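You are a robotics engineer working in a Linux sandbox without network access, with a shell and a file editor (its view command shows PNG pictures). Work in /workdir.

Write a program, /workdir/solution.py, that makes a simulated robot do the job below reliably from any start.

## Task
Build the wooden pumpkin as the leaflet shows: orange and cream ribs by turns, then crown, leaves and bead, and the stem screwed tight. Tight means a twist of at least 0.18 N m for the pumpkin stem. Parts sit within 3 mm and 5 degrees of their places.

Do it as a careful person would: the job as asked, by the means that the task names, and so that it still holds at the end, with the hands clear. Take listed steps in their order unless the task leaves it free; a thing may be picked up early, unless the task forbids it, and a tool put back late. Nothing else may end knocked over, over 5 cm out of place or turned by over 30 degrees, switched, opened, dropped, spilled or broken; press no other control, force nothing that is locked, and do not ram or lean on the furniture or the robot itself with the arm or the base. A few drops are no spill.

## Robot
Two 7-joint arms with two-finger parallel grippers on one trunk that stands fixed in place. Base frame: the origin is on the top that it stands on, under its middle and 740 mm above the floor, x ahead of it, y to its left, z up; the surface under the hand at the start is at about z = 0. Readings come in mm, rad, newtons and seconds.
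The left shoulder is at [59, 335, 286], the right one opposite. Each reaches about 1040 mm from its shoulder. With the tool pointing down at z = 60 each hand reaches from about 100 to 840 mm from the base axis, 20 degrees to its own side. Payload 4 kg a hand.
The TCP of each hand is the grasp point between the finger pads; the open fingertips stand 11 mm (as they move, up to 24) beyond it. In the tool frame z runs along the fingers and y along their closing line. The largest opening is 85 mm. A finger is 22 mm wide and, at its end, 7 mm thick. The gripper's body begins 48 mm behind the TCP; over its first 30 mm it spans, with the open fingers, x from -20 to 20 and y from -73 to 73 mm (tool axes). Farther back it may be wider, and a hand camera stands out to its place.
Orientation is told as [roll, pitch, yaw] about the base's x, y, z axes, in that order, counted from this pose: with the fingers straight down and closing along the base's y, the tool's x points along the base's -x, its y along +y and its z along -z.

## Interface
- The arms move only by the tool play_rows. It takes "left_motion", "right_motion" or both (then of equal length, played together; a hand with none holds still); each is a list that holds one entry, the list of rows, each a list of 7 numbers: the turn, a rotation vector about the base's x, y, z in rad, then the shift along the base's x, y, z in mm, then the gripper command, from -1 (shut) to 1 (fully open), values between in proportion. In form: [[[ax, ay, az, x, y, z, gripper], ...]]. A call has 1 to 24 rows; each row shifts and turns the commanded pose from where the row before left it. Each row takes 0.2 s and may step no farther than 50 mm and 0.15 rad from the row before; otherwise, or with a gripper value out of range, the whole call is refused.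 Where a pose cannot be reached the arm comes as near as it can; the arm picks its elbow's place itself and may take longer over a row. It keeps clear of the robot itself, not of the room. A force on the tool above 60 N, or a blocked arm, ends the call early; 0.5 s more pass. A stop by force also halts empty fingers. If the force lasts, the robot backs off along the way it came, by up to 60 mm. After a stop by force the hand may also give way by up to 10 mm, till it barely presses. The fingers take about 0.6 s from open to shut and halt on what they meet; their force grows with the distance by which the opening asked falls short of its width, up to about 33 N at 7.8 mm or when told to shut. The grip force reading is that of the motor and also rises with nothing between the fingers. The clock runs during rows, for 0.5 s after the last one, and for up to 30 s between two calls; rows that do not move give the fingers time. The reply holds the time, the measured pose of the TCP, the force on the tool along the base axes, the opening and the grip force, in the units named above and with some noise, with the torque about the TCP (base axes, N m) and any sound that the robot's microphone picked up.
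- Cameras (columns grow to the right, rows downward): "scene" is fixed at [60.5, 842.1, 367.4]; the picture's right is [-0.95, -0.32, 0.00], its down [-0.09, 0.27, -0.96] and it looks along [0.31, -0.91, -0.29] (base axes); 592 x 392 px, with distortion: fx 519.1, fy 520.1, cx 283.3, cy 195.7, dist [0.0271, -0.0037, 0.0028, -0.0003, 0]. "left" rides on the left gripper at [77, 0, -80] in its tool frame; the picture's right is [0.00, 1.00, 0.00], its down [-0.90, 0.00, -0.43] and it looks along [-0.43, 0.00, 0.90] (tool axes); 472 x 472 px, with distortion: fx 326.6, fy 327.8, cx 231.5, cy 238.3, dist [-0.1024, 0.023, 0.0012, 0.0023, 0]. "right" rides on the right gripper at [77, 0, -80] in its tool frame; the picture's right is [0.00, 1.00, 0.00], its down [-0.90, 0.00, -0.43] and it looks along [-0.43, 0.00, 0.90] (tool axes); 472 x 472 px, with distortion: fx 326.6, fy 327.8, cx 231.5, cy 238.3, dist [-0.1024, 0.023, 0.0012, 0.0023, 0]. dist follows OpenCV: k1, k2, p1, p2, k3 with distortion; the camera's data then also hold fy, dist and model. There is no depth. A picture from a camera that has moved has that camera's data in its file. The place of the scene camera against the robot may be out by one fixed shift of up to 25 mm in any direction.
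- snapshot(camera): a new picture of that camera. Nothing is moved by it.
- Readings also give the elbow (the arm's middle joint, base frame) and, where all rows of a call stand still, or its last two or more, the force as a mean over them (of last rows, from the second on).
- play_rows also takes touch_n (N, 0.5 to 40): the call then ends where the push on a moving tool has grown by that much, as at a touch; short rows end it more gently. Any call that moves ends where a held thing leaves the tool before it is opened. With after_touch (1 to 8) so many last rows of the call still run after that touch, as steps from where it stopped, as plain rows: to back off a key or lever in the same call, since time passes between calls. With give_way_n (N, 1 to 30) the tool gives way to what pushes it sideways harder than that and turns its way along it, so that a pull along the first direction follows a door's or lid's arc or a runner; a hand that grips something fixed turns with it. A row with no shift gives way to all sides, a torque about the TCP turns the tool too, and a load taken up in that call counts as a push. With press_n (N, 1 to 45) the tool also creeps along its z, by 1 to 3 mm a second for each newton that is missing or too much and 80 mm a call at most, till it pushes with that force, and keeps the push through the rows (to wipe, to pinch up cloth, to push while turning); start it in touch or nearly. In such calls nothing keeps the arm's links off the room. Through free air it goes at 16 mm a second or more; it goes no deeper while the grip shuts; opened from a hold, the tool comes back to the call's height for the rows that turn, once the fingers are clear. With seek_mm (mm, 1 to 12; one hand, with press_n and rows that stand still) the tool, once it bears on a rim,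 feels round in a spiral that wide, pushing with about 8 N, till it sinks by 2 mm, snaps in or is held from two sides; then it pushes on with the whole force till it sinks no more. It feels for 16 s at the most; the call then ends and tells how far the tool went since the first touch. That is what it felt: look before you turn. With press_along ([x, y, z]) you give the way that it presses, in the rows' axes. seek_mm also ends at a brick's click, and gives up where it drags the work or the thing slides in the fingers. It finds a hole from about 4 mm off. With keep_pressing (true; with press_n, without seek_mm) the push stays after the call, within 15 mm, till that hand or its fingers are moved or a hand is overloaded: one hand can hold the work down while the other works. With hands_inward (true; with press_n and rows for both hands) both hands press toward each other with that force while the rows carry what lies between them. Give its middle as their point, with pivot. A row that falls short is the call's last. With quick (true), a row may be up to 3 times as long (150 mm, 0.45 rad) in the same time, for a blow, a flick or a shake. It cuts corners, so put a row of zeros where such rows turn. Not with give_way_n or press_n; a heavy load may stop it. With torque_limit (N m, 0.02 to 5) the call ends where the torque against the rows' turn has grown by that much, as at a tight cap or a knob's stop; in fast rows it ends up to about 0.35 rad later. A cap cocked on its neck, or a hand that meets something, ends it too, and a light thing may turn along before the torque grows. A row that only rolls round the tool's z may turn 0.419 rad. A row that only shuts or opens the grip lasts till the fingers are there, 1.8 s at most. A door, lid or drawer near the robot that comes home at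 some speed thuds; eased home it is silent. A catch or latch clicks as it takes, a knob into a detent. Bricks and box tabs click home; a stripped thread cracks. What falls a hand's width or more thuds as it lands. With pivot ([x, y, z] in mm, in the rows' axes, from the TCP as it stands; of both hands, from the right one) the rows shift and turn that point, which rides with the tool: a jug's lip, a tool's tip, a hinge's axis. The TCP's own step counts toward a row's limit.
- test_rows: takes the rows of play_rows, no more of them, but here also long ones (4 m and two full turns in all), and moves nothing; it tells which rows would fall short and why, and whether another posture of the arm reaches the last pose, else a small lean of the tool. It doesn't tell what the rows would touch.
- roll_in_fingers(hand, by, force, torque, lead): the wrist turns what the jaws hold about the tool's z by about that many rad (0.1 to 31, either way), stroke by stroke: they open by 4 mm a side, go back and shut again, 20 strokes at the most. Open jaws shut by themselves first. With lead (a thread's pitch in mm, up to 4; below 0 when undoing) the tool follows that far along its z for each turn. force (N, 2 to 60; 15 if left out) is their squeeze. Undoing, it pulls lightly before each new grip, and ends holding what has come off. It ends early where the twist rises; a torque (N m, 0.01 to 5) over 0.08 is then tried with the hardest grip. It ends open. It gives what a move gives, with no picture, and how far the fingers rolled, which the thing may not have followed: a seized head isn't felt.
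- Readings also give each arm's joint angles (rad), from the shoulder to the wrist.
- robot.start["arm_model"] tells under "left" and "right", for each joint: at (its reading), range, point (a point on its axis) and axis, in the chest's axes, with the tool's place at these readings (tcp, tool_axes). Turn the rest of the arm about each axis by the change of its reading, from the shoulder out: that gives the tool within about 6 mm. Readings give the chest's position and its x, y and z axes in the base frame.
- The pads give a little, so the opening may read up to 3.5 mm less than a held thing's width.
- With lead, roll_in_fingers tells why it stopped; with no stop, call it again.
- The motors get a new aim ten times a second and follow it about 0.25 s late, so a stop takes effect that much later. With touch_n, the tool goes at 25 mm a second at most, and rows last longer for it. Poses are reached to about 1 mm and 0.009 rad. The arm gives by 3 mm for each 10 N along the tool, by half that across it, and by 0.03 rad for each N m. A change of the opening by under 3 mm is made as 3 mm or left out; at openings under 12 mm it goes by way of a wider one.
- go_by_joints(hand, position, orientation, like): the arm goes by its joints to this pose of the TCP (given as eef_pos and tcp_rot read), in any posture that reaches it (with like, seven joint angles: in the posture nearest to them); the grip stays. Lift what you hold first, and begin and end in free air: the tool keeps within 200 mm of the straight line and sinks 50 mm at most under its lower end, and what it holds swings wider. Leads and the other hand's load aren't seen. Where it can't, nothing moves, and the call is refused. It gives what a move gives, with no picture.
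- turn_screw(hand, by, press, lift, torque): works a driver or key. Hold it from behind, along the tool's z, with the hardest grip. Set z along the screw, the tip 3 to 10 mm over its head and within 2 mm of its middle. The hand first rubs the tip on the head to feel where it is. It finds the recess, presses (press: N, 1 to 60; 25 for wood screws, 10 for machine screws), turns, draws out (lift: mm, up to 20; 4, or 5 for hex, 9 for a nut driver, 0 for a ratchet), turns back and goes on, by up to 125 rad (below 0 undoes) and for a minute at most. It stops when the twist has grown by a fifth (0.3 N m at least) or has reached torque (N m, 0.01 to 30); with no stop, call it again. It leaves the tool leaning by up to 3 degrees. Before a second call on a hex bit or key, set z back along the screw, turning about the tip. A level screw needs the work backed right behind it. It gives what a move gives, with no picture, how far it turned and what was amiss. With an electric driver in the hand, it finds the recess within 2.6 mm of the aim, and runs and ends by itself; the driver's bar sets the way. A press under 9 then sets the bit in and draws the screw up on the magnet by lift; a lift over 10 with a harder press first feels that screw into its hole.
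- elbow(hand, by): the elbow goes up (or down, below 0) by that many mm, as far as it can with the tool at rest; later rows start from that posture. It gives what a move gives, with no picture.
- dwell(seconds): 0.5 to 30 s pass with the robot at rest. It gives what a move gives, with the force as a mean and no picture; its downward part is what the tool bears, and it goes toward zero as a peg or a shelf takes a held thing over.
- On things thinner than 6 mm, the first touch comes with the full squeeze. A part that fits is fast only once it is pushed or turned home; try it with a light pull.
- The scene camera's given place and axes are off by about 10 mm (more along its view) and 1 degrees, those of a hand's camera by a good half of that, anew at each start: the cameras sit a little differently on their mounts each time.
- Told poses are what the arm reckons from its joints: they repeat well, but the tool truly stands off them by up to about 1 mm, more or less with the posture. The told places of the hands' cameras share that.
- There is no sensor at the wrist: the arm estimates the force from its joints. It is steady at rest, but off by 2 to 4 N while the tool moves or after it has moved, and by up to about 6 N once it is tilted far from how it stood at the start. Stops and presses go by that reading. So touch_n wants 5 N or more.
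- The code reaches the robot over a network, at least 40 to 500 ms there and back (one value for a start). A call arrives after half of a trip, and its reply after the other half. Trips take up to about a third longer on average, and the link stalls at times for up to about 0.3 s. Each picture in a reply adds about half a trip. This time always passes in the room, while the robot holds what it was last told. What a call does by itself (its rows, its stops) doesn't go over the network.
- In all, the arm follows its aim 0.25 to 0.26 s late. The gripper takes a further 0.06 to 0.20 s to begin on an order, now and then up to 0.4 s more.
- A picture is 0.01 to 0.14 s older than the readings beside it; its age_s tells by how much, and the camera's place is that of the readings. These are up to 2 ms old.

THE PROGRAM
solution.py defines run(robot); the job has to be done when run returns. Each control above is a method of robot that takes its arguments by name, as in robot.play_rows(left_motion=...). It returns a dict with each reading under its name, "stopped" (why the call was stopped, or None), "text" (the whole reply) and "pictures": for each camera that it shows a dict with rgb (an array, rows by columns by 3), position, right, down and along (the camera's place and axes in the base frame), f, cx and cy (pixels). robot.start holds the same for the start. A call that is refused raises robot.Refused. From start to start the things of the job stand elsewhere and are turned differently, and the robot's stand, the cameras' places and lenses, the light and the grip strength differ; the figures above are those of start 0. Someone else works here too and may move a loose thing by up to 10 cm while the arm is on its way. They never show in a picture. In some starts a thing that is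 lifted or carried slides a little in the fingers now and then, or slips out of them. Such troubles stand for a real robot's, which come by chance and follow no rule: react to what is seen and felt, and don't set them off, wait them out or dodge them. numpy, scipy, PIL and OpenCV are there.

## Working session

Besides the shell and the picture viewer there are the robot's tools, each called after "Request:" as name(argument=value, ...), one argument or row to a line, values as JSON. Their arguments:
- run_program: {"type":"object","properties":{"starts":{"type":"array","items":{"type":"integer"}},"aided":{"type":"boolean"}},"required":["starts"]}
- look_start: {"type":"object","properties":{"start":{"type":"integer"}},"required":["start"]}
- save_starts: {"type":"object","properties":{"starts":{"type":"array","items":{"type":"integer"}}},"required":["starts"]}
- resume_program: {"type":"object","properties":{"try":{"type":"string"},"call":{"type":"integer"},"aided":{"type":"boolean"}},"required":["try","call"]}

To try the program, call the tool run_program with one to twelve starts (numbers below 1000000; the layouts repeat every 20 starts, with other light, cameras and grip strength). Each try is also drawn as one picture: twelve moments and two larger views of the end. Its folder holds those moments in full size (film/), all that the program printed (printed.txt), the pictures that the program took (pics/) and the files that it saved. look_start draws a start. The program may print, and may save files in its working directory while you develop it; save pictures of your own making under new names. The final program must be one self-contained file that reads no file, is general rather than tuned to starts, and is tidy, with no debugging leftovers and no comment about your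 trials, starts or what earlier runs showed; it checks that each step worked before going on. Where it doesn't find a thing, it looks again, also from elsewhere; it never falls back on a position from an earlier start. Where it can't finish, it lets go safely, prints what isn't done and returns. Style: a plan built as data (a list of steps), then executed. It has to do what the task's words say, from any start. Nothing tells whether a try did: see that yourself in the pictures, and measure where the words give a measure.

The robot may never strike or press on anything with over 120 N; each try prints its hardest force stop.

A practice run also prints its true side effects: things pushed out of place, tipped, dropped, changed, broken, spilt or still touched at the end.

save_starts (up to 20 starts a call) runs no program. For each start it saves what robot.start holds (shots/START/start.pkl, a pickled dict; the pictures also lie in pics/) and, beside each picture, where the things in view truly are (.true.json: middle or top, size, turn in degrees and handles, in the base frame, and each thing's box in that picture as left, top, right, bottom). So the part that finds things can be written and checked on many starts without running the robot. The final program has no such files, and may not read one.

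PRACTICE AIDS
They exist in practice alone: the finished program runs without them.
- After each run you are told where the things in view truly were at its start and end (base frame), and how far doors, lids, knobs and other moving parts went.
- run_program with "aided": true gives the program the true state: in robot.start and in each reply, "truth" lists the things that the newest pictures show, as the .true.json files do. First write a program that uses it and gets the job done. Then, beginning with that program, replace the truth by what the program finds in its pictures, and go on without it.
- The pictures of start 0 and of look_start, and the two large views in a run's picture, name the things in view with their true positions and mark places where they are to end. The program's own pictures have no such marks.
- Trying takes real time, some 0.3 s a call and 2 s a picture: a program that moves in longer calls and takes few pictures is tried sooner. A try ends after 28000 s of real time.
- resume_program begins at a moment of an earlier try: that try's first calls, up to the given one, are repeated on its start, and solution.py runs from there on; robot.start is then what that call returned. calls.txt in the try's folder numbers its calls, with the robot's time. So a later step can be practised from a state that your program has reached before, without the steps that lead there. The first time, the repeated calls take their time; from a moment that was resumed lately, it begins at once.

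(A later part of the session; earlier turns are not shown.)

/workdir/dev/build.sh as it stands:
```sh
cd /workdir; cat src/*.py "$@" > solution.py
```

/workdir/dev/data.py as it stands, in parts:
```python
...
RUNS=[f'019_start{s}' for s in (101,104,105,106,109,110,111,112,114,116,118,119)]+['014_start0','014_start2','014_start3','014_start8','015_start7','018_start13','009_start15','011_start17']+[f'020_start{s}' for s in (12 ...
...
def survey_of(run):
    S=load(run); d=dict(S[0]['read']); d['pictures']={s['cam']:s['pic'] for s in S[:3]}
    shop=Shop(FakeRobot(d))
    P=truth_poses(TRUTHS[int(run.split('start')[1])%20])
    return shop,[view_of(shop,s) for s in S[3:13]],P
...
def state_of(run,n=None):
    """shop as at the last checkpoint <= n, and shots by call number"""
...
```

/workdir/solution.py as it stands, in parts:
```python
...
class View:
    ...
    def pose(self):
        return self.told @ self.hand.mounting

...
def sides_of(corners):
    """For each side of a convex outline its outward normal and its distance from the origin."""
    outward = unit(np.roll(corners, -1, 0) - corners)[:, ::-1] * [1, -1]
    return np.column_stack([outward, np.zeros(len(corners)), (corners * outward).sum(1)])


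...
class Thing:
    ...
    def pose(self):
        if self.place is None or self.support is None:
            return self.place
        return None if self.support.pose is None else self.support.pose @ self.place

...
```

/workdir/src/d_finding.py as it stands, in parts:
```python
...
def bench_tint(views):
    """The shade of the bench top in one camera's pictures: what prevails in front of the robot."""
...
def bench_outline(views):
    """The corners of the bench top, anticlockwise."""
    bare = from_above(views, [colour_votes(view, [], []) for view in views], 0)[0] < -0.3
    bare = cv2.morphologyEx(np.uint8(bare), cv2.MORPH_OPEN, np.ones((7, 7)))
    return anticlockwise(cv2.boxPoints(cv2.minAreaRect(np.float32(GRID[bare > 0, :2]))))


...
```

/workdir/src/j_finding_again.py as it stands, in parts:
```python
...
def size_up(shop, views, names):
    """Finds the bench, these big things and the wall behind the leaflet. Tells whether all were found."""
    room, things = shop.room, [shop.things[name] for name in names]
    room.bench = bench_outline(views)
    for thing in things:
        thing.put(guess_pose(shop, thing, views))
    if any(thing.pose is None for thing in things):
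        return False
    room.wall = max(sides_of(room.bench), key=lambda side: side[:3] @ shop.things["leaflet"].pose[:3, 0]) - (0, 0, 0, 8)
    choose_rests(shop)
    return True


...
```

```bash
cd /workdir && cat src/l_plan.py dev/spy.py dev/data.py dev/state.py dev/v1.py dev/n7.py dev/off.py dev/so.py
```

```text
# ------------------------------------------------------------------ the plan

def withdraw(shop, hand):
    """Draws a hand back from close quarters: a load straight up, empty fingers back the way they point."""
    if room_along(shop, hand, [hand.pose], hand.width, shop.around(hand), carried_points(hand)) < 10:
        hand.move(shift(z=60) @ hand.aim if hand.load else hand.aim @ shift(z=-60), step=6)


def persist(shop, action, tries=8):
    """Does something until it has worked, setting things right after each mishap."""
    lost = []
    for tries_left in reversed(range(tries)):
        try:
            while lost:
                find_again(shop, lost[-1])
                lost.pop()
            return action()
        except Failed as mishap:
            log("MISHAP", repr(mishap), "call", shop.robot.n)
            checkpoint(shop, "mishap")
            if isinstance(mishap, NoWay) or not tries_left:
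                raise
            if isinstance(mishap, Lost) and mishap.thing not in lost:
                lost.append(mishap.thing)
            withdraw(shop, shop.working)


def survey(shop):
    """Finds everything on the bench, and how the hands' cameras sit."""
    for hand in shop.hands:
        outward = np.sign(hand.arm.shoulder[1])
        hand.glide(shift(z=50) @ hand.aim, step=30)
        hand.swing_to(flat(375, outward * 240, outward * radians(30), 430) @ DOWN)
    views = []
    for lookout in LOOKOUTS:
        for hand in shop.hands:
            views += look_round(hand, lookout)
            hand.tint = bench_tint([view for view in views if view.hand is hand])
        if size_up(shop, views, ["leaflet", "base", "orange rack", "cream rack"]):
            break
    else:
        raise NoWay("the leaflet, the base and the racks are not all to be seen")
    for hand in reversed(shop.hands):
        persist(shop, partial(calibrate, shop, hand))
    size_up(shop, views, ["leaflet"])
    for name in ("orange rack", "cream rack", "crown", "large leaf", "small leaf", "bead", "stem"):
        persist(shop, partial(search, shop, shop.things[name], views))


def free_slots(shop, rib):
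    """The slots in which this rib keeps the colours by turns."""
    taken = {round(yaw_of(part.place) / SLOT_ANGLE) % 10: part.colours for part in shop.room.on(shop.base)}
    return [turn(z=slot * SLOT_ANGLE) for slot in range(10) if slot not in taken
            and all((colours == rib.colours) == ((slot - other) % 2 == 0) for other, colours in taken.items())]


def on_rod(height, reference="orange rib 1", angles=range(0, 360, 15)):
    """The places on the rod at this height, pointing at these angles from a part that is already fitted."""
    return lambda shop, part: [flat(0, 0, yaw_of(shop.things[reference].place) + radians(angle), height) for angle in angles]


Step = namedtuple("Step", "action part details")
PLAN = [
    *(Step(bring, f"{colour} rib {number}", [free_slots]) for colour in ("orange", "cream") for number in range(1, 6)),
    Step(bring, "crown", [on_rod(134)]),
    Step(bring, "large leaf", [on_rod(146, "orange rib 1", range(206, 566, 72))]),
    Step(bring, "small leaf", [on_rod(154, "large leaf", [131])]),
    Step(bring, "bead", [on_rod(162)]),
    Step(bring, "stem", [on_rod(180)]),
    Step(tighten, "stem", []),
]


def stand_clear(shop):
    """Puts down whatever a hand still holds and takes both hands away from the work."""
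    for hand in shop.hands:
        with suppress(Failed, shop.robot.Refused):
            withdraw(shop, hand)
            if thing := hand.load:
                if move := choose_move(shop, thing, None, free_stops(shop, thing), holds_of(shop, thing, None)):
                    set_down(shop, thing, move)
            rest(shop, hand)


def run(robot):
    robot = Spy(robot)
    try:
        shop, to_do = Shop(robot) if "STATE" not in globals() else resumed_shop(robot, STATE_N, STATE), list(PLAN)
        try:
            if "STATE" not in globals():
                survey(shop)
                checkpoint(shop, "surveyed")
            while to_do and not globals().get("SURVEY_ONLY"):
                action, part, details = to_do[0]
                persist(shop, partial(action, shop, shop.things[part], *details))
                to_do.pop(0)
        except (Failed, robot.Refused) as reason:
            print(f"Stopped: {reason}. Not done:", ", ".join(f"{step.action.__name__} {step.part}" for step in to_do))
            log("STOPPED", reason)
            robot.save()
        if shop.room.wall is not None:
            stand_clear(shop)
    finally:
        robot.save()


# ---- dev only
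import pickle, time
np.set_printoptions(precision=2, suppress=True, linewidth=200)
class Spy:
    def __init__(s, robot):
        s._r = robot; s.start = robot.start; s.Refused = robot.Refused; s.shots = []; s.calls = []; s.states = {}; s.where = {}; s.n = 0; s.truth = robot.start.get('truth'); s.last = robot.start
        s.shots += [dict(cam=c, pic=p, truth=s.truth, n=0, read={k: v for k, v in robot.start.items() if k != 'pictures'}) for c, p in robot.start.get('pictures', {}).items()]
    def __getattr__(s, name):
        def call(**k):
            r = getattr(s._r, name)(**k); s.n += 1
            if name == 'snapshot':
                s.truth = r.get('truth') or []; s.watch()
                s.shots.append(dict(cam=k['camera'], pic=r['pictures'][k['camera']], truth=s.truth, n=s.n, read={k: v for k, v in s.last.items() if k not in ('pictures', 'arm_model')}))
            elif name != 'test_rows':
                s.last = r; s.calls.append((s.n, name, k, {a: b for a, b in r.items() if a not in ('pictures', 'text')}))
                if r.get('stopped') and 'as much as was asked' not in r['stopped']: log(f'   [{s.n}] {name} STOPPED:', r['stopped'][:300])
                if 'sound' in r['text'] or 'heard' in r['text']: log(f'   [{s.n}] SOUND', [l for l in r['text'].split('\n') if 'sound' in l or 'heard' in l])
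            return r
        return call
    def watch(s):
        for t in s.truth:
            if 'rib' not in t['name']:
                old = s.where.get(t['name']); c = np.array([*t['centre'], t['yaw']]); s.where[t['name']] = (s.n, c)
                if old and max(old[1][2], c[2]) < (100 if 'base' in t['name'] else 30) and (norm(old[1][:2] - c[:2]) > 4 or 'base' in t['name'] and abs(old[1][3] - c[3]) > 2): log('   MOVED', t['name'], old, s.n, c)
    def save(s):
        pickle.dump(s.calls, open('calls.pkl', 'wb'))
        pickle.dump(s.shots, open('shots.pkl', 'wb'))

def dev_state(shop):
    L = lambda a: None if a is None else np.asarray(a).tolist()
    return dict(things={n: (L(t.place), None if t.support is None else getattr(t.support, 'name', None) or t.support.side) for n, t in shop.things.items()},
                seats={n: t.seat and (L(t.seat.place), t.seat.support.name) for n, t in shop.things.items()}, bench=L(shop.room.bench), tints=[L(h.tint) for h in shop.hands],
                hands={h.side: (L(h.aim), h.opening, L(h.mounting), h.calibrated, L(h.rest), L(h.camera), h.load and h.load.name, h.grasp and [L(h.grasp.pose), *h.grasp[1:]]) for h in shop.hands},
                wall=L(shop.room.wall), working=shop.working.side, start={k: shop.robot.start[k] for k in ('arm_model', 'chest position')},
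                extra={k: L(v) for k, v in vars(shop).items() if k in ('top',)})
def checkpoint(shop, name=''):
    shop.robot.states[shop.robot.n] = dev_state(shop); pickle.dump(shop.robot.states, open('states.pkl', 'wb'))
    log('checkpoint', shop.robot.n, name, 't', shop.robot.last.get('time'))
def log(*a):
    with open('log.txt', 'a') as f: print(*a, file=f)
def resumed_shop(robot, n, st):
    robot.n = n; r = robot.start = dict(robot.start); r.update(st['start']); r.update(robot._r.dwell(seconds=0.5)); robot.n += 1; r.update(st['start'])
    r['pictures'] = {s: dict(rgb=np.zeros((4, 4, 3)), right=[1, 0, 0], down=[0, 1, 0], along=[0, 0, 1], position=[0, 0, 0], f=1, cx=0, cy=0) for s in ('left', 'right')}
    shop = Shop(robot); A = lambda a: None if a is None else np.array(a)
    by = {**shop.things, **{h.side: h for h in shop.hands}, None: None}
    for n, (p, s) in st['things'].items(): shop.things[n].put(A(p), by[s])
    for h in shop.hands:
        a, h.opening, m, h.calibrated, r, c, l, g = st['hands'][h.side]; h.grasp = g and Grasp(A(g[0]), *g[1:]); h.aim, h.mounting, h.rest, h.camera, h.load = A(a), A(m), A(r), A(c), by[l]
    for n, v in st['seats'].items(): shop.things[n].seat = v and Spot(A(v[0]), by[v[1]])
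    for h, t in zip(shop.hands, st['tints']): h.tint = A(t)
    shop.room.bench = A(st['bench']); shop.room.wall = A(st['wall']); shop.working = by[st['working']]
    for k, v in st.get('extra', {}).items(): setattr(shop, k, A(v))
    return shop

TRUE_NAMES = {'crown': 'crown disc', 'bead': 'wooden bead', 'stem': 'pumpkin stem', 'base': 'pumpkin base'}
def true_offset(shop, hand, pose, thing=None):
    thing = thing or hand.load
    if thing.shape is RACK: pose, thing = pose @ RACK_SEATS[2], shop.room.on(thing)[0] if shop.room.on(thing) else thing
    middle = carry(pose, thing.shape.middle)
    tr = min([t for t in shop.robot.truth or [] if t['name'] == TRUE_NAMES.get(thing.name, thing.name.rstrip(' 12345'))], key=lambda t: norm(t['centre'] - middle), default=None)
    if tr is None: return 'TRUE ?'
    R = np.eye(3) if hand is None else hand.pose[:3, :3].T
    return f"TRUE {R @ (tr['centre'] - middle)} tilt {tr['tilt']} (mine {np.degrees(np.arccos(min(1, pose[2, 2]))):.1f}) yaw {tr['yaw']} (mine {np.degrees(yaw_of(pose)):.1f})"
exec(open('/workdir/dev/off.py').read())
RUNS=[f'019_start{s}' for s in (101,104,105,106,109,110,111,112,114,116,118,119)]+['014_start0','014_start2','014_start3','014_start8','015_start7','018_start13','009_start15','011_start17']+[f'020_start{s}' for s in (121,124,126,128,129,130,131,133,137,139)]
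TRUTHS=pickle.load(open('/workdir/dev/truths.pkl','rb'))
class FakeRobot:
    Refused=KeyError; n=0; last={'time':0}; truth=[]
    def __init__(s,d): s.start=d
def survey_of(run):
    S=load(run); d=dict(S[0]['read']); d['pictures']={s['cam']:s['pic'] for s in S[:3]}
    shop=Shop(FakeRobot(d))
    P=truth_poses(TRUTHS[int(run.split('start')[1])%20])
    return shop,[view_of(shop,s) for s in S[3:13]],P
def view_of(shop,s):
    h=shop.hands[s['cam']=='right']; h.load,l=None,h.load; h.note({**s['read'],'stopped':None}); h.load=l; shop.robot.truth=s['truth']; return View(s['pic'],h)
_spy=open('/workdir/dev/spy.py').read(); exec(_spy[_spy.index('TRUE_NAMES ='):]); log=print; checkpoint=lambda *a:None
def state_of(run,n=None):
    """shop as at the last checkpoint <= n, and shots by call number"""
    S=load(run); ST=pickle.load(open(f'/workdir/runs/{run}/states.pkl','rb')); k=max(k for k in ST if n is None or k<=n); st=ST[k]
    d=dict(S[0]['read']); d['pictures']={s['cam']:s['pic'] for s in S[:3]}; shop=Shop(FakeRobot(d)); A=lambda a: None if a is None else np.array(a)
    C=[c for c in pickle.load(open(f'/workdir/runs/{run}/calls.pkl','rb')) if c[0]<=k]
    by={**shop.things, **{h.side: h for h in shop.hands}, None: None}
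    for h in shop.hands: h.note({**C[-1][3]})
    for nm,(p,s) in st['things'].items(): shop.things[nm].put(A(p),by[s])
    for h,t in zip(shop.hands,st['tints']):
        a,h.opening,m,h.calibrated,r,c,l,g=st['hands'][h.side]; h.grasp=g and Grasp(A(g[0]),*g[1:]); h.aim,h.mounting,h.rest,h.camera,h.load,h.tint=A(a),A(m),A(r),A(c),by[l],A(t)
    for nm,v in st['seats'].items(): shop.things[nm].seat=v and Spot(A(v[0]),by[v[1]])
    shop.room.bench=A(st['bench']); shop.room.wall=A(st['wall']); shop.working=by[st['working']]
    return shop,{s['n']:s for s in S}
import pickle,sys,numpy as np
def plain(o):
    if isinstance(o,dict): return {k:plain(v) for k,v in o.items()}
    if isinstance(o,(list,tuple)): return [plain(v) for v in o]
    if isinstance(o,(np.ndarray,np.generic)): return o.tolist()
    return o
st=pickle.load(open(f'/workdir/runs/{sys.argv[1]}/states.pkl','rb'))[int(sys.argv[2])]
open('/workdir/dev/_state.py','w').write(f'\nSTATE_N={sys.argv[2]}\nSTATE={plain(st)!r}\n')
exec(open('dev/off.py').read())
run=sys.argv[1]; S=load(run); ns=[int(a) for a in sys.argv[2:]]
if not ns: print([(s['n'],s['cam'][0]) for s in S])
else:
    ims=[s['pic']['rgb'][...,::-1].copy() for s in S if s['n'] in ns]
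    cv2.imwrite('/tmp/a.png',cv2.resize(tile(ims,min(3,len(ims))),None,fx=1.2,fy=1.2,interpolation=cv2.INTER_CUBIC))
exec(open('dev/off.py').read())
run=sys.argv[1]; a,b=int(sys.argv[2]),int(sys.argv[3])
C=pickle.load(open(f'runs/{run}/calls.pkl','rb'))
for n,name,k,r in C:
    if a<=n<=b:
        sd='left' if 'left_motion' in k or k.get('hand')=='left' else 'right'
        print(n,name,sd,len(k.get(sd+'_motion',[[]])[0]),round(r['time'],1),r[sd+'_eef_pos'],np.array(r[sd+'_tcp_rot']),np.array(r[sd+'_joint angles']),r[sd+'_elbow'],r[sd+'_wrist_force'],r[sd+'_width'],(r['stopped'] or '')[:90])
import glob,pickle,sys,time,json
for f in sorted(glob.glob('/workdir/src/*.py')): exec(compile(open(f).read(),f,'exec'))
exec(open('/workdir/dev/stub.py').read())
np.set_printoptions(precision=2, suppress=True, linewidth=200)
def load(run): return pickle.load(open(f'/workdir/runs/{run}/shots.pkl','rb'))
def tool_of(s):
    r=s['read']; P=shift(*r[s['cam']+'_eef_pos']); P[:3,:3]=Rotation.from_euler('xyz',r[s['cam']+'_tcp_rot']).as_matrix()@DOWN[:3,:3]; return P
def mount(t,deg): return nudge(np.r_[t,radians(deg)])
def crop(view,point,half=50,scale=4,draw=()):
    c=view.pixels(np.array([point],float))[0]; x0,y0=c-half
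    M=np.array([[scale,0,-x0*scale],[0,scale,-y0*scale]])
    im=cv2.warpAffine(view.rgb[...,::-1].astype(np.uint8),M,(2*half*scale,)*2,flags=cv2.INTER_CUBIC)
    for shape,pose,*o in draw:
        p,_,_=visible_edges(view,shape,pose,o[0] if o else [])
        for u in (view.pixels(carry(pose,p))-(x0,y0))*scale: cv2.circle(im,tuple(np.round(u).astype(int)),1,(255,255,0),-1)
    return im
def tile(ims,cols):
    ims=list(ims)
    while len(ims)%cols: ims.append(ims[0]*0)
    return np.vstack([np.hstack(ims[i:i+cols]) for i in range(0,len(ims),cols)])
#M0={'left':mount([1.38,2.16,8.42],[-.22,.47,-.01]),'right':mount([-3.48,.47,6.52],[.42,-.06,-.37])}
#def named(run): return {s['name']:View(s['pic'],M0.get(s['cam'],np.eye(4))) for s in load(run)}
def ortho(v,P,xr,yr,z,res,gain=1.5,step=10,outline=None):
    X,Y=np.meshgrid(np.arange(*xr,res),np.arange(yr[1],yr[0],-res)); im=v.sample(np.float32(v.rgb),v.pixels(carry(P,np.stack([X,Y,0*X+z],-1))))
    im=np.ascontiguousarray(np.clip(im[...,::-1]*gain,0,255).astype(np.uint8))
    for a in range(int(np.ceil(xr[0]/step))*step,int(xr[1]),step):
        x=int(round((a-xr[0])/res)); im[:,x]=im[:,x]*.75+50; cv2.putText(im,str(a),(x+1,10),0,.35,(255,255,255))
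    for b in range(int(np.floor(yr[0]/step))*step+step,int(yr[1]),step):
        y=int(round((yr[1]-b)/res)); im[y]=im[y]*.75+50; cv2.putText(im,str(b),(1,y-1),0,.35,(255,255,255))
    if outline is not None: cv2.polylines(im,[np.round(np.c_[outline[:,0]-xr[0],yr[1]-outline[:,1]]/res).astype(np.int32)],True,(255,255,0),1)
    return im
SURVEY_ONLY=1
```

```bash
cd /workdir && cat dev/stub.py dev/n9.py dev/par.sh; ls runs | tail -14; ls runs/020_start128
```

```text
# ---- dev only: coarse poses from the truth
def truth_poses(T):
    out = {}
    for col in ('orange', 'cream'):
        r = [t for t in T if t['name'] == col + ' rib' and t['foot_top_z'][0] == 5 and t['tilt'] == 0]
        if len(r) == 5: out[col + ' rack'] = flat(*np.mean([t['centre'][:2] for t in r], 0), radians(r[0]['yaw'])) @ shift(-58)
    for t in T:
        P = flat(*t['centre'][:2], radians(t['yaw'])); n = t['name']
        if n == 'pumpkin base': out['base'] = P
        if n == 'crown disc': out['crown'] = P
        if n == 'wooden bead': out['bead'] = P
        if n == 'large leaf': out['large leaf'] = P @ shift(-26.5)
        if n == 'small leaf': out['small leaf'] = P @ shift(-18.5)
        if n == 'leaflet': out['leaflet'] = P @ turn(z=np.pi / 2) @ shift(-96.5)
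        if n == 'pumpkin stem': out['stem'] = P @ turn(z=-np.pi / 2) @ shift(z=13) @ turn(y=radians(94)) @ shift(z=-22.5)
    return out

def first_look(shop):
    views = []
    for hand in shop.hands:
        outward = np.sign(hand.arm.shoulder[1])
        hand.move(shift(z=50) @ hand.aim, step=30)
        post = flat(320, outward * 270, outward * radians(30), 430) @ DOWN
        hand.swing_to(post)
    for hand in shop.hands:
        outward = np.sign(hand.arm.shoulder[1])
        for yaw in range(20, 360, 70):
            pose = flat(350, outward * 170, outward * radians(yaw), 440) @ turn(y=radians(-8)) @ DOWN
            hand.follow([hand.posture, hand.arm.inverse(pose[None])[0][0]])
            views.append(hand.look())
        hand.follow([hand.posture, hand.arm.inverse((flat(320, outward * 270, outward * np.pi, 430) @ DOWN)[None])[0][0]])
    return views

def truth_survey(shop):
    first_look(shop)
    th = {}
    for s in shop.robot.shots:
        for t in s['truth']: th[(t['name'], tuple(np.round(np.array(t['centre'][:2]) / 1)))] = t
    P = truth_poses(list(th.values()))
    for n, p in P.items(): shop.things[n].put(p)
    u = P['orange rack'][:3, 1]; mid = (P['orange rack'][:3, 3] + P['cream rack'][:3, 3]) / 2
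    shop.room.wall = np.append(u, u @ mid + 470)
    print('not found', [n for n, t in shop.things.items() if t.place is None])
    choose_rests(shop)
exec(open('dev/data.py').read())
log=lambda *a:None
E={}
for run in RUNS[20:29]:
  for name in ('crown','large leaf','small leaf'):
    shop,S=state_of(run); t=shop.things[name]
    n0=[int(l.split()[-1]) for l in open(f'runs/{run}/log.txt') if l.startswith('   search '+name) and '400 call' not in l][0]
    v=view_of(shop,S[min(n for n in S if n>n0)])
    P=truth_poses(shop.robot.truth)[name]
    t.put(shift(3,-2)@P@turn(z=.05)); g=fit_on_bench(shop,t,v,15,.25)
    E.setdefault(name,[]).append((g.share,norm(carry(g.pose,t.shape.middle)-carry(P,t.shape.middle)),np.degrees(wrap(yaw_of(g.pose)-yaw_of(P)))*(name!='crown')))
for k,v in E.items(): print(k,'\n',np.array(v).T)
for i in range(30):
    run=RUNS[i]; shop,views,P=survey_of(run); T=shop.things
    for h in shop.hands: h.tint=bench_tint([v for v in views if v.hand is h])
    B=bench_outline(views)
    u=-P['cream rack'][:3,1]; mid=P['cream rack'][:3,3]+P['cream rack'][:3,0]*290.5; v=np.cross((0,0,1),u)
    U=(B-mid[:2])@u[:2]; V=(B-mid[:2])@v[:2]; print(run,np.sort(U).round(),np.sort(V).round())
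export OMP_NUM_THREADS=1; (timeout 560 python $1 0 1 2 3 4 5 6 7 8 9 > /tmp/o1 2>&1 &  timeout 560 python $1 10 11 12 13 14 15 16 17 18 19 > /tmp/o2 2>&1; wait); cat /tmp/o1 /tmp/o2
019_start118
019_start119
020_start121
020_start124
020_start125
020_start126
020_start128
020_start129
020_start130
020_start131
020_start133
020_start136
020_start137
020_start139
calls.pkl
calls.txt
film
film.png
log.txt
pics
printed.txt
shots.pkl
solution.py
states.pkl
```

```bash
cd /workdir && cat > dev/n10.py <<'EOF'
exec(open('dev/data.py').read())
log=lambda *a:None
for run in RUNS[20:30]:
    try: shop2,S=state_of(run)
    except Exception as e: print(run,e); continue
    shop,views,P=survey_of(run); T=shop.things
    for h in shop.hands: h.tint=bench_tint([v for v in views if v.hand is h])
    u=-P['cream rack'][:3,1]; mid=P['cream rack'][:3,3]+P['cream rack'][:3,0]*290.5; v=np.cross((0,0,1),u)
    out=[]
    for cal in (0,1):
        if cal:
            for h,g in zip(shop.hands,shop2.hands): h.mounting=g.mounting
        B=bench_outline(views)
        U=(B-mid[:2])@u[:2]; V=(B-mid[:2])@v[:2]; out+=[np.sort(U).round(),np.sort(V).round()]
    print(run,*out, [round((h.arm.shoulder-mid)@u) for h in shop.hands])
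EOF
OMP_NUM_THREADS=1 timeout 500 python dev/n10.py
```

```text
020_start121 [-389. -372.  486.  504.] [-720. -709.  720.  730.] [-364. -364.  480.  480.] [-701. -701.  698.  698.] [-240, -240]
020_start124 [-382. -373.  482.  491.] [-721. -715.  709.  714.] [-366. -366.  482.  482.] [-700. -700.  700.  700.] [-190, -190]
020_start126 [-378. -367.  476.  486.] [-602. -595.  692.  699.] [-366. -366.  478.  478.] [-595. -595.  696.  696.] [380, -280]
020_start128 [-372. -372.  488.  488.] [-700. -700.  696.  696.] [-369. -364.  476.  481.] [-699. -695.  696.  699.] [-240, -240]
020_start129 [-384. -375.  482.  491.] [-712. -707.  696.  702.] [-368. -368.  476.  476.] [-700. -700.  696.  696.] [-240, -240]
020_start130 [-387. -373.  472.  485.] [-711. -703.  721.  729.] [-369. -369.  480.  480.] [-699. -699.  704.  704.] [-291, 176]
020_start131 [-364. -364.  480.  480.] [-698. -698.  694.  694.] [-370. -364.  475.  482.] [-701. -697.  700.  703.] [-240, -240]
020_start133 [-368. -368.  484.  484.] [-700. -700.  696.  696.] [-368. -368.  480.  480.] [-696. -696.  696.  696.] [-240, -240]
020_start137 [-370. -366.  477.  481.] [-697. -695.  689.  691.] [-377. -373.  479.  483.] [-705. -703.  698.  700.] [-291, 176]
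020_start139 [-379. -374.  485.  490.] [-599. -595.  714.  717.] [-379. -374.  485.  490.] [-598. -595.  714.  717.] [380, -280]
```

```bash
cd /workdir && python - <<'EOF'
import re
p='src/j_finding_again.py'; s=open(p).read()
s=s.replace('''    room.wall = max(sides_of(room.bench), key=lambda side: side[:3] @ shop.things["leaflet"].pose[:3, 0]) - (0, 0, 0, 8)
''','''    room.wall = max(sides_of(room.bench), key=lambda side: side[:3] @ shop.things["leaflet"].pose[:3, 0])
    doubt = 5 if all(hand.calibrated for hand in shop.hands) else 18
    room.wall[3] = max(room.wall[3] - doubt, *(room.wall[:3] @ hand.arm.shoulder + 92 for hand in shop.hands))
''')
open(p,'w').write(s)
EOF
sh dev/build.sh dev/spy.py && python -c "import ast;ast.parse(open('/workdir/solution.py').read())" && cat > /tmp/mon.sh <<'EOF'
while true; do (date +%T; free -m | sed -n 2p; ps -eo rss,pcpu,args --sort=-rss | head -8 | cut -c1-90) >> /tmp/mon.log; sleep 60; done
EOF
nohup sh /tmp/mon.sh >/dev/null 2>&1 &
echo started
```

```text
started
```

Request:
run_program(
  starts=[140,142,143,147,148,153],
  aided=true,
)

```text
start 140: the program ran to its end; ended at 754 s after 395 calls; force stops 0; side effects: pk cream2 is still touched; picture: runs/021_start140/film.png
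truly, at the start (base frame, mm): pumpkin base middle [251.0, -18.0, 92.0], turned 150.0 degrees; orange rib middle [216.0, 283.0, 69.0], turned -90.0 degrees; orange rib middle [258.0, 283.0, 69.0], turned -90.0 degrees; orange rib middle [300.0, 283.0, 69.0], turned -90.0 degrees; orange rib middle [342.0, 283.0, 69.0], turned -90.0 degrees; orange rib middle [384.0, 283.0, 69.0], turned -90.0 degrees; cream rib middle [216.0, -183.0, 69.0], turned 90.0 degrees; cream rib middle [258.0, -183.0, 69.0], turned 90.0 degrees; cream rib middle [300.0, -183.0, 69.0], turned 90.0 degrees; cream rib middle [342.0, -183.0, 69.0], turned 90.0 degrees; cream rib middle [384.0, -183.0, 69.0], turned 90.0 degrees; crown disc middle [521.0, 295.0, 6.0], turned -165.0 degrees; large leaf middle [394.0, 387.0, 4.0], turned -164.0 degrees; small leaf middle [346.0, -400.0, 4.0], turned -70.0 degrees; wooden bead middle [262.0, -276.0, 7.0], turned -12.0 degrees; pumpkin stem middle [400.0, -477.0, 12.0], turned -122.0 degrees
truly, at the end (base frame, mm): pumpkin base middle [251.0, -18.0, 92.0], turned 150.0 degrees; orange rib middle [194.0, -24.0, 79.0], turned -174.0 degrees; orange rib middle [293.0, 21.0, 79.0], turned 42.0 degrees; orange rib middle [239.0, -74.0, 79.0], turned -102.0 degrees; orange rib middle [300.0, -46.0, 79.0], turned -30.0 degrees; orange rib middle [227.0, 34.0, 79.0], turned 114.0 degrees; cream rib middle [216.0, -183.0, 69.0], turned 90.0 degrees; cream rib middle [258.0, -183.0, 69.0], turned 90.0 degrees; cream rib middle [187.0, -570.0, 371.0], turned 30.0 degrees; cream rib middle [201.0, 11.0, 79.0], turned 150.0 degrees; cream rib middle [307.0, -12.0, 79.0], turned 6.0 degrees; crown disc middle [521.0, 295.0, 6.0], turned -165.0 degrees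; small leaf middle [346.0, -400.0, 4.0], turned -70.0 degrees; wooden bead middle [262.0, -276.0, 7.0], turned -12.0 degrees; pumpkin stem middle [400.0, -477.0, 12.0], turned -122.0 degrees
Stopped: the left hand has no clear way. Not done: bring cream rib 3, bring cream rib 4, bring cream rib 5, bring crown, bring large leaf, bring small leaf, bring bead, bring stem, tighten stem

start 142: the program ran to its end; ended at 1281 s after 589 calls; force stops 0; side effects: none; picture: runs/021_start142/film.png
truly, at the start (base frame, mm): pumpkin base middle [358.0, 114.0, 92.0], turned 7.0 degrees; orange rib middle [216.0, 282.0, 69.0], turned -90.0 degrees; orange rib middle [258.0, 282.0, 69.0], turned -90.0 degrees; orange rib middle [300.0, 282.0, 69.0], turned -90.0 degrees; orange rib middle [342.0, 282.0, 69.0], turned -90.0 degrees; orange rib middle [384.0, 282.0, 69.0], turned -90.0 degrees; cream rib middle [216.0, -183.0, 69.0], turned 90.0 degrees; cream rib middle [258.0, -183.0, 69.0], turned 90.0 degrees; cream rib middle [300.0, -183.0, 69.0], turned 90.0 degrees; cream rib middle [342.0, -183.0, 69.0], turned 90.0 degrees; cream rib middle [384.0, -183.0, 69.0], turned 90.0 degrees; crown disc middle [113.0, 138.0, 6.0], turned -140.0 degrees; large leaf middle [386.0, 417.0, 4.0], turned -120.0 degrees; small leaf middle [224.0, -383.0, 4.0], turned 34.0 degrees; wooden bead middle [241.0, -306.0, 7.0], turned 165.0 degrees; pumpkin stem middle [407.0, -345.0, 12.0], turned 85.0 degrees
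truly, at the end (base frame, mm): pumpkin base middle [357.0, 113.0, 92.0], turned 8.0 degrees; orange rib middle [315.0, 74.0, 79.0], turned -139.0 degrees; orange rib middle [367.0, 169.0, 79.0], turned 83.0 degrees; orange rib middle [414.0, 121.0, 79.0], turned 9.0 degrees; orange rib middle [382.0, 61.0, 79.0], turned -66.0 degrees; orange rib middle [307.0, 140.0, 79.0], turned 152.0 degrees; cream rib middle [398.0, 153.0, 79.0], turned 45.0 degrees; cream rib middle [332.0, 164.0, 79.0], turned 117.0 degrees; cream rib middle [408.0, 86.0, 79.0], turned -29.0 degrees; cream rib middle [347.0, 57.0, 79.0], turned -102.0 degrees; cream rib middle [301.0, 105.0, 79.0], turned -173.0 degrees; crown disc middle [357.0, 113.0, 140.0], turned -173.0 degrees; large leaf middle [335.0, 99.0, 150.0], turned -148.0 degrees; pumpkin stem middle [357.0, 113.0, 199.0], turned -177.0 degrees

start 143: the program ran to its end; ended at 1125 s after 717 calls; force stops 0; side effects: pk cream2 is still touched; picture: runs/021_start143/film.png
truly, at the start (base frame, mm): pumpkin base middle [202.0, -50.0, 92.0], turned -49.0 degrees; orange rib middle [216.0, 183.0, 69.0], turned -90.0 degrees; orange rib middle [258.0, 183.0, 69.0], turned -90.0 degrees; orange rib middle [300.0, 183.0, 69.0], turned -90.0 degrees; orange rib middle [342.0, 183.0, 69.0], turned -90.0 degrees; orange rib middle [384.0, 183.0, 69.0], turned -90.0 degrees; cream rib middle [216.0, -283.0, 69.0], turned 90.0 degrees; cream rib middle [258.0, -283.0, 69.0], turned 90.0 degrees; cream rib middle [300.0, -283.0, 69.0], turned 90.0 degrees; cream rib middle [342.0, -283.0, 69.0], turned 90.0 degrees; cream rib middle [384.0, -283.0, 69.0], turned 90.0 degrees; large leaf middle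 [226.0, 399.0, 4.0], turned 144.0 degrees; small leaf middle [120.0, -552.0, 4.0], turned 29.0 degrees; wooden bead middle [306.0, -422.0, 7.0], turned -71.0 degrees; pumpkin stem middle [283.0, -555.0, 12.0], turned 156.0 degrees; leaflet middle [568.0, 46.0, 133.0], turned -86.0 degrees
truly, at the end (base frame, mm): pumpkin base middle [202.0, -50.0, 92.0], turned -49.0 degrees; orange rib middle [255.0, -27.0, 79.0], turned 23.0 degrees; orange rib middle [146.0, -38.0, 79.0], turned 167.0 degrees; orange rib middle [173.0, -99.0, 79.0], turned -121.0 degrees; orange rib middle [240.0, -93.0, 79.0], turned -49.0 degrees; orange rib middle [197.0, 7.0, 79.0], turned 95.0 degrees; cream rib middle [216.0, -283.0, 69.0], turned 90.0 degrees; cream rib middle [258.0, -283.0, 69.0], turned 90.0 degrees; cream rib middle [183.0, -569.0, 371.0], turned 30.0 degrees; cream rib middle [231.0, -1.0, 79.0], turned 58.0 degrees; cream rib middle [258.0, -63.0, 79.0], turned -13.0 degrees; large leaf middle [226.0, 399.0, 4.0], turned 144.0 degrees; small leaf middle [120.0, -552.0, 4.0], turned 29.0 degrees; wooden bead middle [306.0, -422.0, 7.0], turned -71.0 degrees; pumpkin stem middle [283.0, -555.0, 12.0], turned 156.0 degrees
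Stopped: the left hand has no clear way. Not done: bring cream rib 3, bring cream rib 4, bring cream rib 5, bring crown, bring large leaf, bring small leaf, bring bead, bring stem, tighten stem

start 147: the program ran to its end; ended at 1185 s after 713 calls; force stops 0; side effects: pk orange4 is still touched; picture: runs/021_start147/film.png
truly, at the start (base frame, mm): pumpkin base middle [258.0, -360.0, 92.0], turned 146.0 degrees; orange rib middle [165.0, -142.0, 69.0], turned -45.0 degrees; orange rib middle [195.0, -113.0, 69.0], turned -45.0 degrees; orange rib middle [224.0, -83.0, 69.0], turned -45.0 degrees; orange rib middle [254.0, -53.0, 69.0], turned -45.0 degrees; orange rib middle [284.0, -24.0, 69.0], turned -45.0 degrees; cream rib middle [494.0, -471.0, 69.0], turned 135.0 degrees; cream rib middle [524.0, -442.0, 69.0], turned 135.0 degrees; cream rib middle [553.0, -412.0, 69.0], turned 135.0 degrees; cream rib middle [583.0, -382.0, 69.0], turned 135.0 degrees; cream rib middle [613.0, -352.0, 69.0], turned 135.0 degrees; crown disc middle [-50.0, -176.0, 6.0], turned 94.0 degrees; large leaf middle [149.0, 162.0, 4.0], turned 19.0 degrees; small leaf middle [481.0, -678.0, 4.0], turned -79.0 degrees; wooden bead middle [718.0, -542.0, 7.0], turned 45.0 degrees; pumpkin stem middle [773.0, -450.0, 12.0], turned 158.0 degrees
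truly, at the end (base frame, mm): pumpkin base middle [258.0, -360.0, 92.0], turned 146.0 degrees; orange rib middle [303.0, -325.0, 79.0], turned 38.0 degrees; orange rib middle [305.0, -392.0, 79.0], turned -34.0 degrees; orange rib middle [242.0, -415.0, 79.0], turned -106.0 degrees; orange rib middle [238.0, -307.0, 79.0], turned 110.0 degrees; orange rib middle [219.0, -550.0, 382.0], turned -150.0 degrees; cream rib middle [494.0, -471.0, 69.0], turned 135.0 degrees; cream rib middle [524.0, -442.0, 69.0], turned 135.0 degrees; cream rib middle [553.0, -412.0, 69.0], turned 135.0 degrees; cream rib middle [583.0, -382.0, 69.0], turned 135.0 degrees; cream rib middle [613.0, -352.0, 69.0], turned 135.0 degrees; crown disc middle [-50.0, -176.0, 6.0], turned 94.0 degrees; large leaf middle [149.0, 162.0, 4.0], turned 19.0 degrees; small leaf middle [481.0, -678.0, 4.0], turned -79.0 degrees; wooden bead middle [718.0, -542.0, 7.0], turned 45.0 degrees; pumpkin stem middle [773.0, -450.0, 12.0], turned 158.0 degrees
Stopped: the right hand has no clear way. Not done: bring orange rib 5, bring cream rib 1, bring cream rib 2, bring cream rib 3, bring cream rib 4, bring cream rib 5, bring crown, bring large leaf, bring small leaf, bring bead, bring stem, tighten stem

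start 148: the program ran to its end; ended at 968 s after 483 calls; force stops 0; side effects: pk cream0 is still touched; picture: runs/021_start148/film.png
truly, at the start (base frame, mm): pumpkin base middle [251.0, 271.0, 92.0], turned -45.0 degrees; orange rib middle [216.0, 533.0, 69.0], turned -90.0 degrees; orange rib middle [258.0, 533.0, 69.0], turned -90.0 degrees; orange rib middle [300.0, 533.0, 69.0], turned -90.0 degrees; orange rib middle [342.0, 533.0, 69.0], turned -90.0 degrees; orange rib middle [384.0, 533.0, 69.0], turned -90.0 degrees; cream rib middle [216.0, 67.0, 69.0], turned 90.0 degrees; cream rib middle [258.0, 67.0, 69.0], turned 90.0 degrees; cream rib middle [300.0, 67.0, 69.0], turned 90.0 degrees; cream rib middle [342.0, 67.0, 69.0], turned 90.0 degrees; cream rib middle [384.0, 67.0, 69.0], turned 90.0 degrees; crown disc middle [70.0, 555.0, 6.0], turned 81.0 degrees; large leaf middle [360.0, 689.0, 4.0], turned 160.0 degrees; small leaf middle [271.0, -147.0, 4.0], turned -136.0 degrees; wooden bead middle [309.0, -73.0, 7.0], turned 87.0 degrees; pumpkin stem middle [476.0, -162.0, 12.0], turned -108.0 degrees
truly, at the end (base frame, mm): pumpkin base middle [251.0, 271.0, 92.0], turned -45.0 degrees; orange rib middle [307.0, 262.0, 79.0], turned -9.0 degrees; orange rib middle [259.0, 215.0, 79.0], turned -81.0 degrees; orange rib middle [277.0, 322.0, 79.0], turned 63.0 degrees; orange rib middle [200.0, 246.0, 79.0], turned -153.0 degrees; orange rib middle [211.0, 312.0, 79.0], turned 135.0 degrees; cream rib middle [213.0, -555.0, 380.0], turned -150.0 degrees; cream rib middle [242.0, 328.0, 79.0], turned 99.0 degrees; cream rib middle [224.0, 221.0, 79.0], turned -117.0 degrees; cream rib middle [302.0, 297.0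, 79.0], turned 27.0 degrees; cream rib middle [291.0, 231.0, 79.0], turned -45.0 degrees; crown disc middle [70.0, 555.0, 6.0], turned 81.0 degrees; large leaf middle [360.0, 689.0, 4.0], turned 160.0 degrees; pumpkin stem middle [476.0, -162.0, 12.0], turned -108.0 degrees
Stopped: the left hand has no clear way. Not done: bring cream rib 5, bring crown, bring large leaf, bring small leaf, bring bead, bring stem, tighten stem

start 153: the program ran to its end; ended at 1092 s after 567 calls; force stops 0; side effects: none; picture: runs/021_start153/film.png
truly, at the start (base frame, mm): pumpkin base middle [333.0, 344.0, 92.0], turned -54.0 degrees; orange rib middle [216.0, 532.0, 69.0], turned -90.0 degrees; orange rib middle [258.0, 532.0, 69.0], turned -90.0 degrees; orange rib middle [300.0, 532.0, 69.0], turned -90.0 degrees; orange rib middle [342.0, 532.0, 69.0], turned -90.0 degrees; orange rib middle [384.0, 532.0, 69.0], turned -90.0 degrees; cream rib middle [216.0, 67.0, 69.0], turned 90.0 degrees; cream rib middle [258.0, 67.0, 69.0], turned 90.0 degrees; cream rib middle [300.0, 67.0, 69.0], turned 90.0 degrees; cream rib middle [342.0, 67.0, 69.0], turned 90.0 degrees; cream rib middle [384.0, 67.0, 69.0], turned 90.0 degrees; crown disc middle [168.0, 713.0, 6.0], turned -146.0 degrees; large leaf middle [344.0, 667.0, 4.0], turned -123.0 degrees; small leaf middle [211.0, -125.0, 4.0], turned -99.0 degrees; wooden bead middle [279.0, -69.0, 7.0], turned 43.0 degrees; pumpkin stem middle [372.0, -192.0, 12.0], turned 152.0 degrees
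truly, at the end (base frame, mm): pumpkin base middle [333.0, 344.0, 92.0], turned -54.0 degrees; orange rib middle [387.0, 361.0, 79.0], turned 18.0 degrees; orange rib middle [366.0, 298.0, 79.0], turned -54.0 degrees; orange rib middle [333.0, 401.0, 79.0], turned 90.0 degrees; orange rib middle [299.0, 299.0, 79.0], turned -126.0 degrees; orange rib middle [279.0, 363.0, 79.0], turned 161.0 degrees; cream rib middle [278.0, 327.0, 79.0], turned -162.0 degrees; cream rib middle [300.0, 391.0, 79.0], turned 125.0 degrees; cream rib middle [333.0, 287.0, 79.0], turned -90.0 degrees; cream rib middle [367.0, 390.0, 79.0], turned 54.0 degrees; cream rib middle [387.0, 326.0, 79.0], turned -19.0 degrees; crown disc middle [333.0, 345.0, 140.0], turned -111.0 degrees; large leaf middle [313.0, 326.0, 150.0], turned -137.0 degrees; small leaf middle [351.0, 342.0, 158.0], turned -9.0 degrees; wooden bead middle [333.0, 345.0, 169.0], turned 105.0 degrees; pumpkin stem middle [333.0, 344.0, 198.0], turned -107.0 degrees
```

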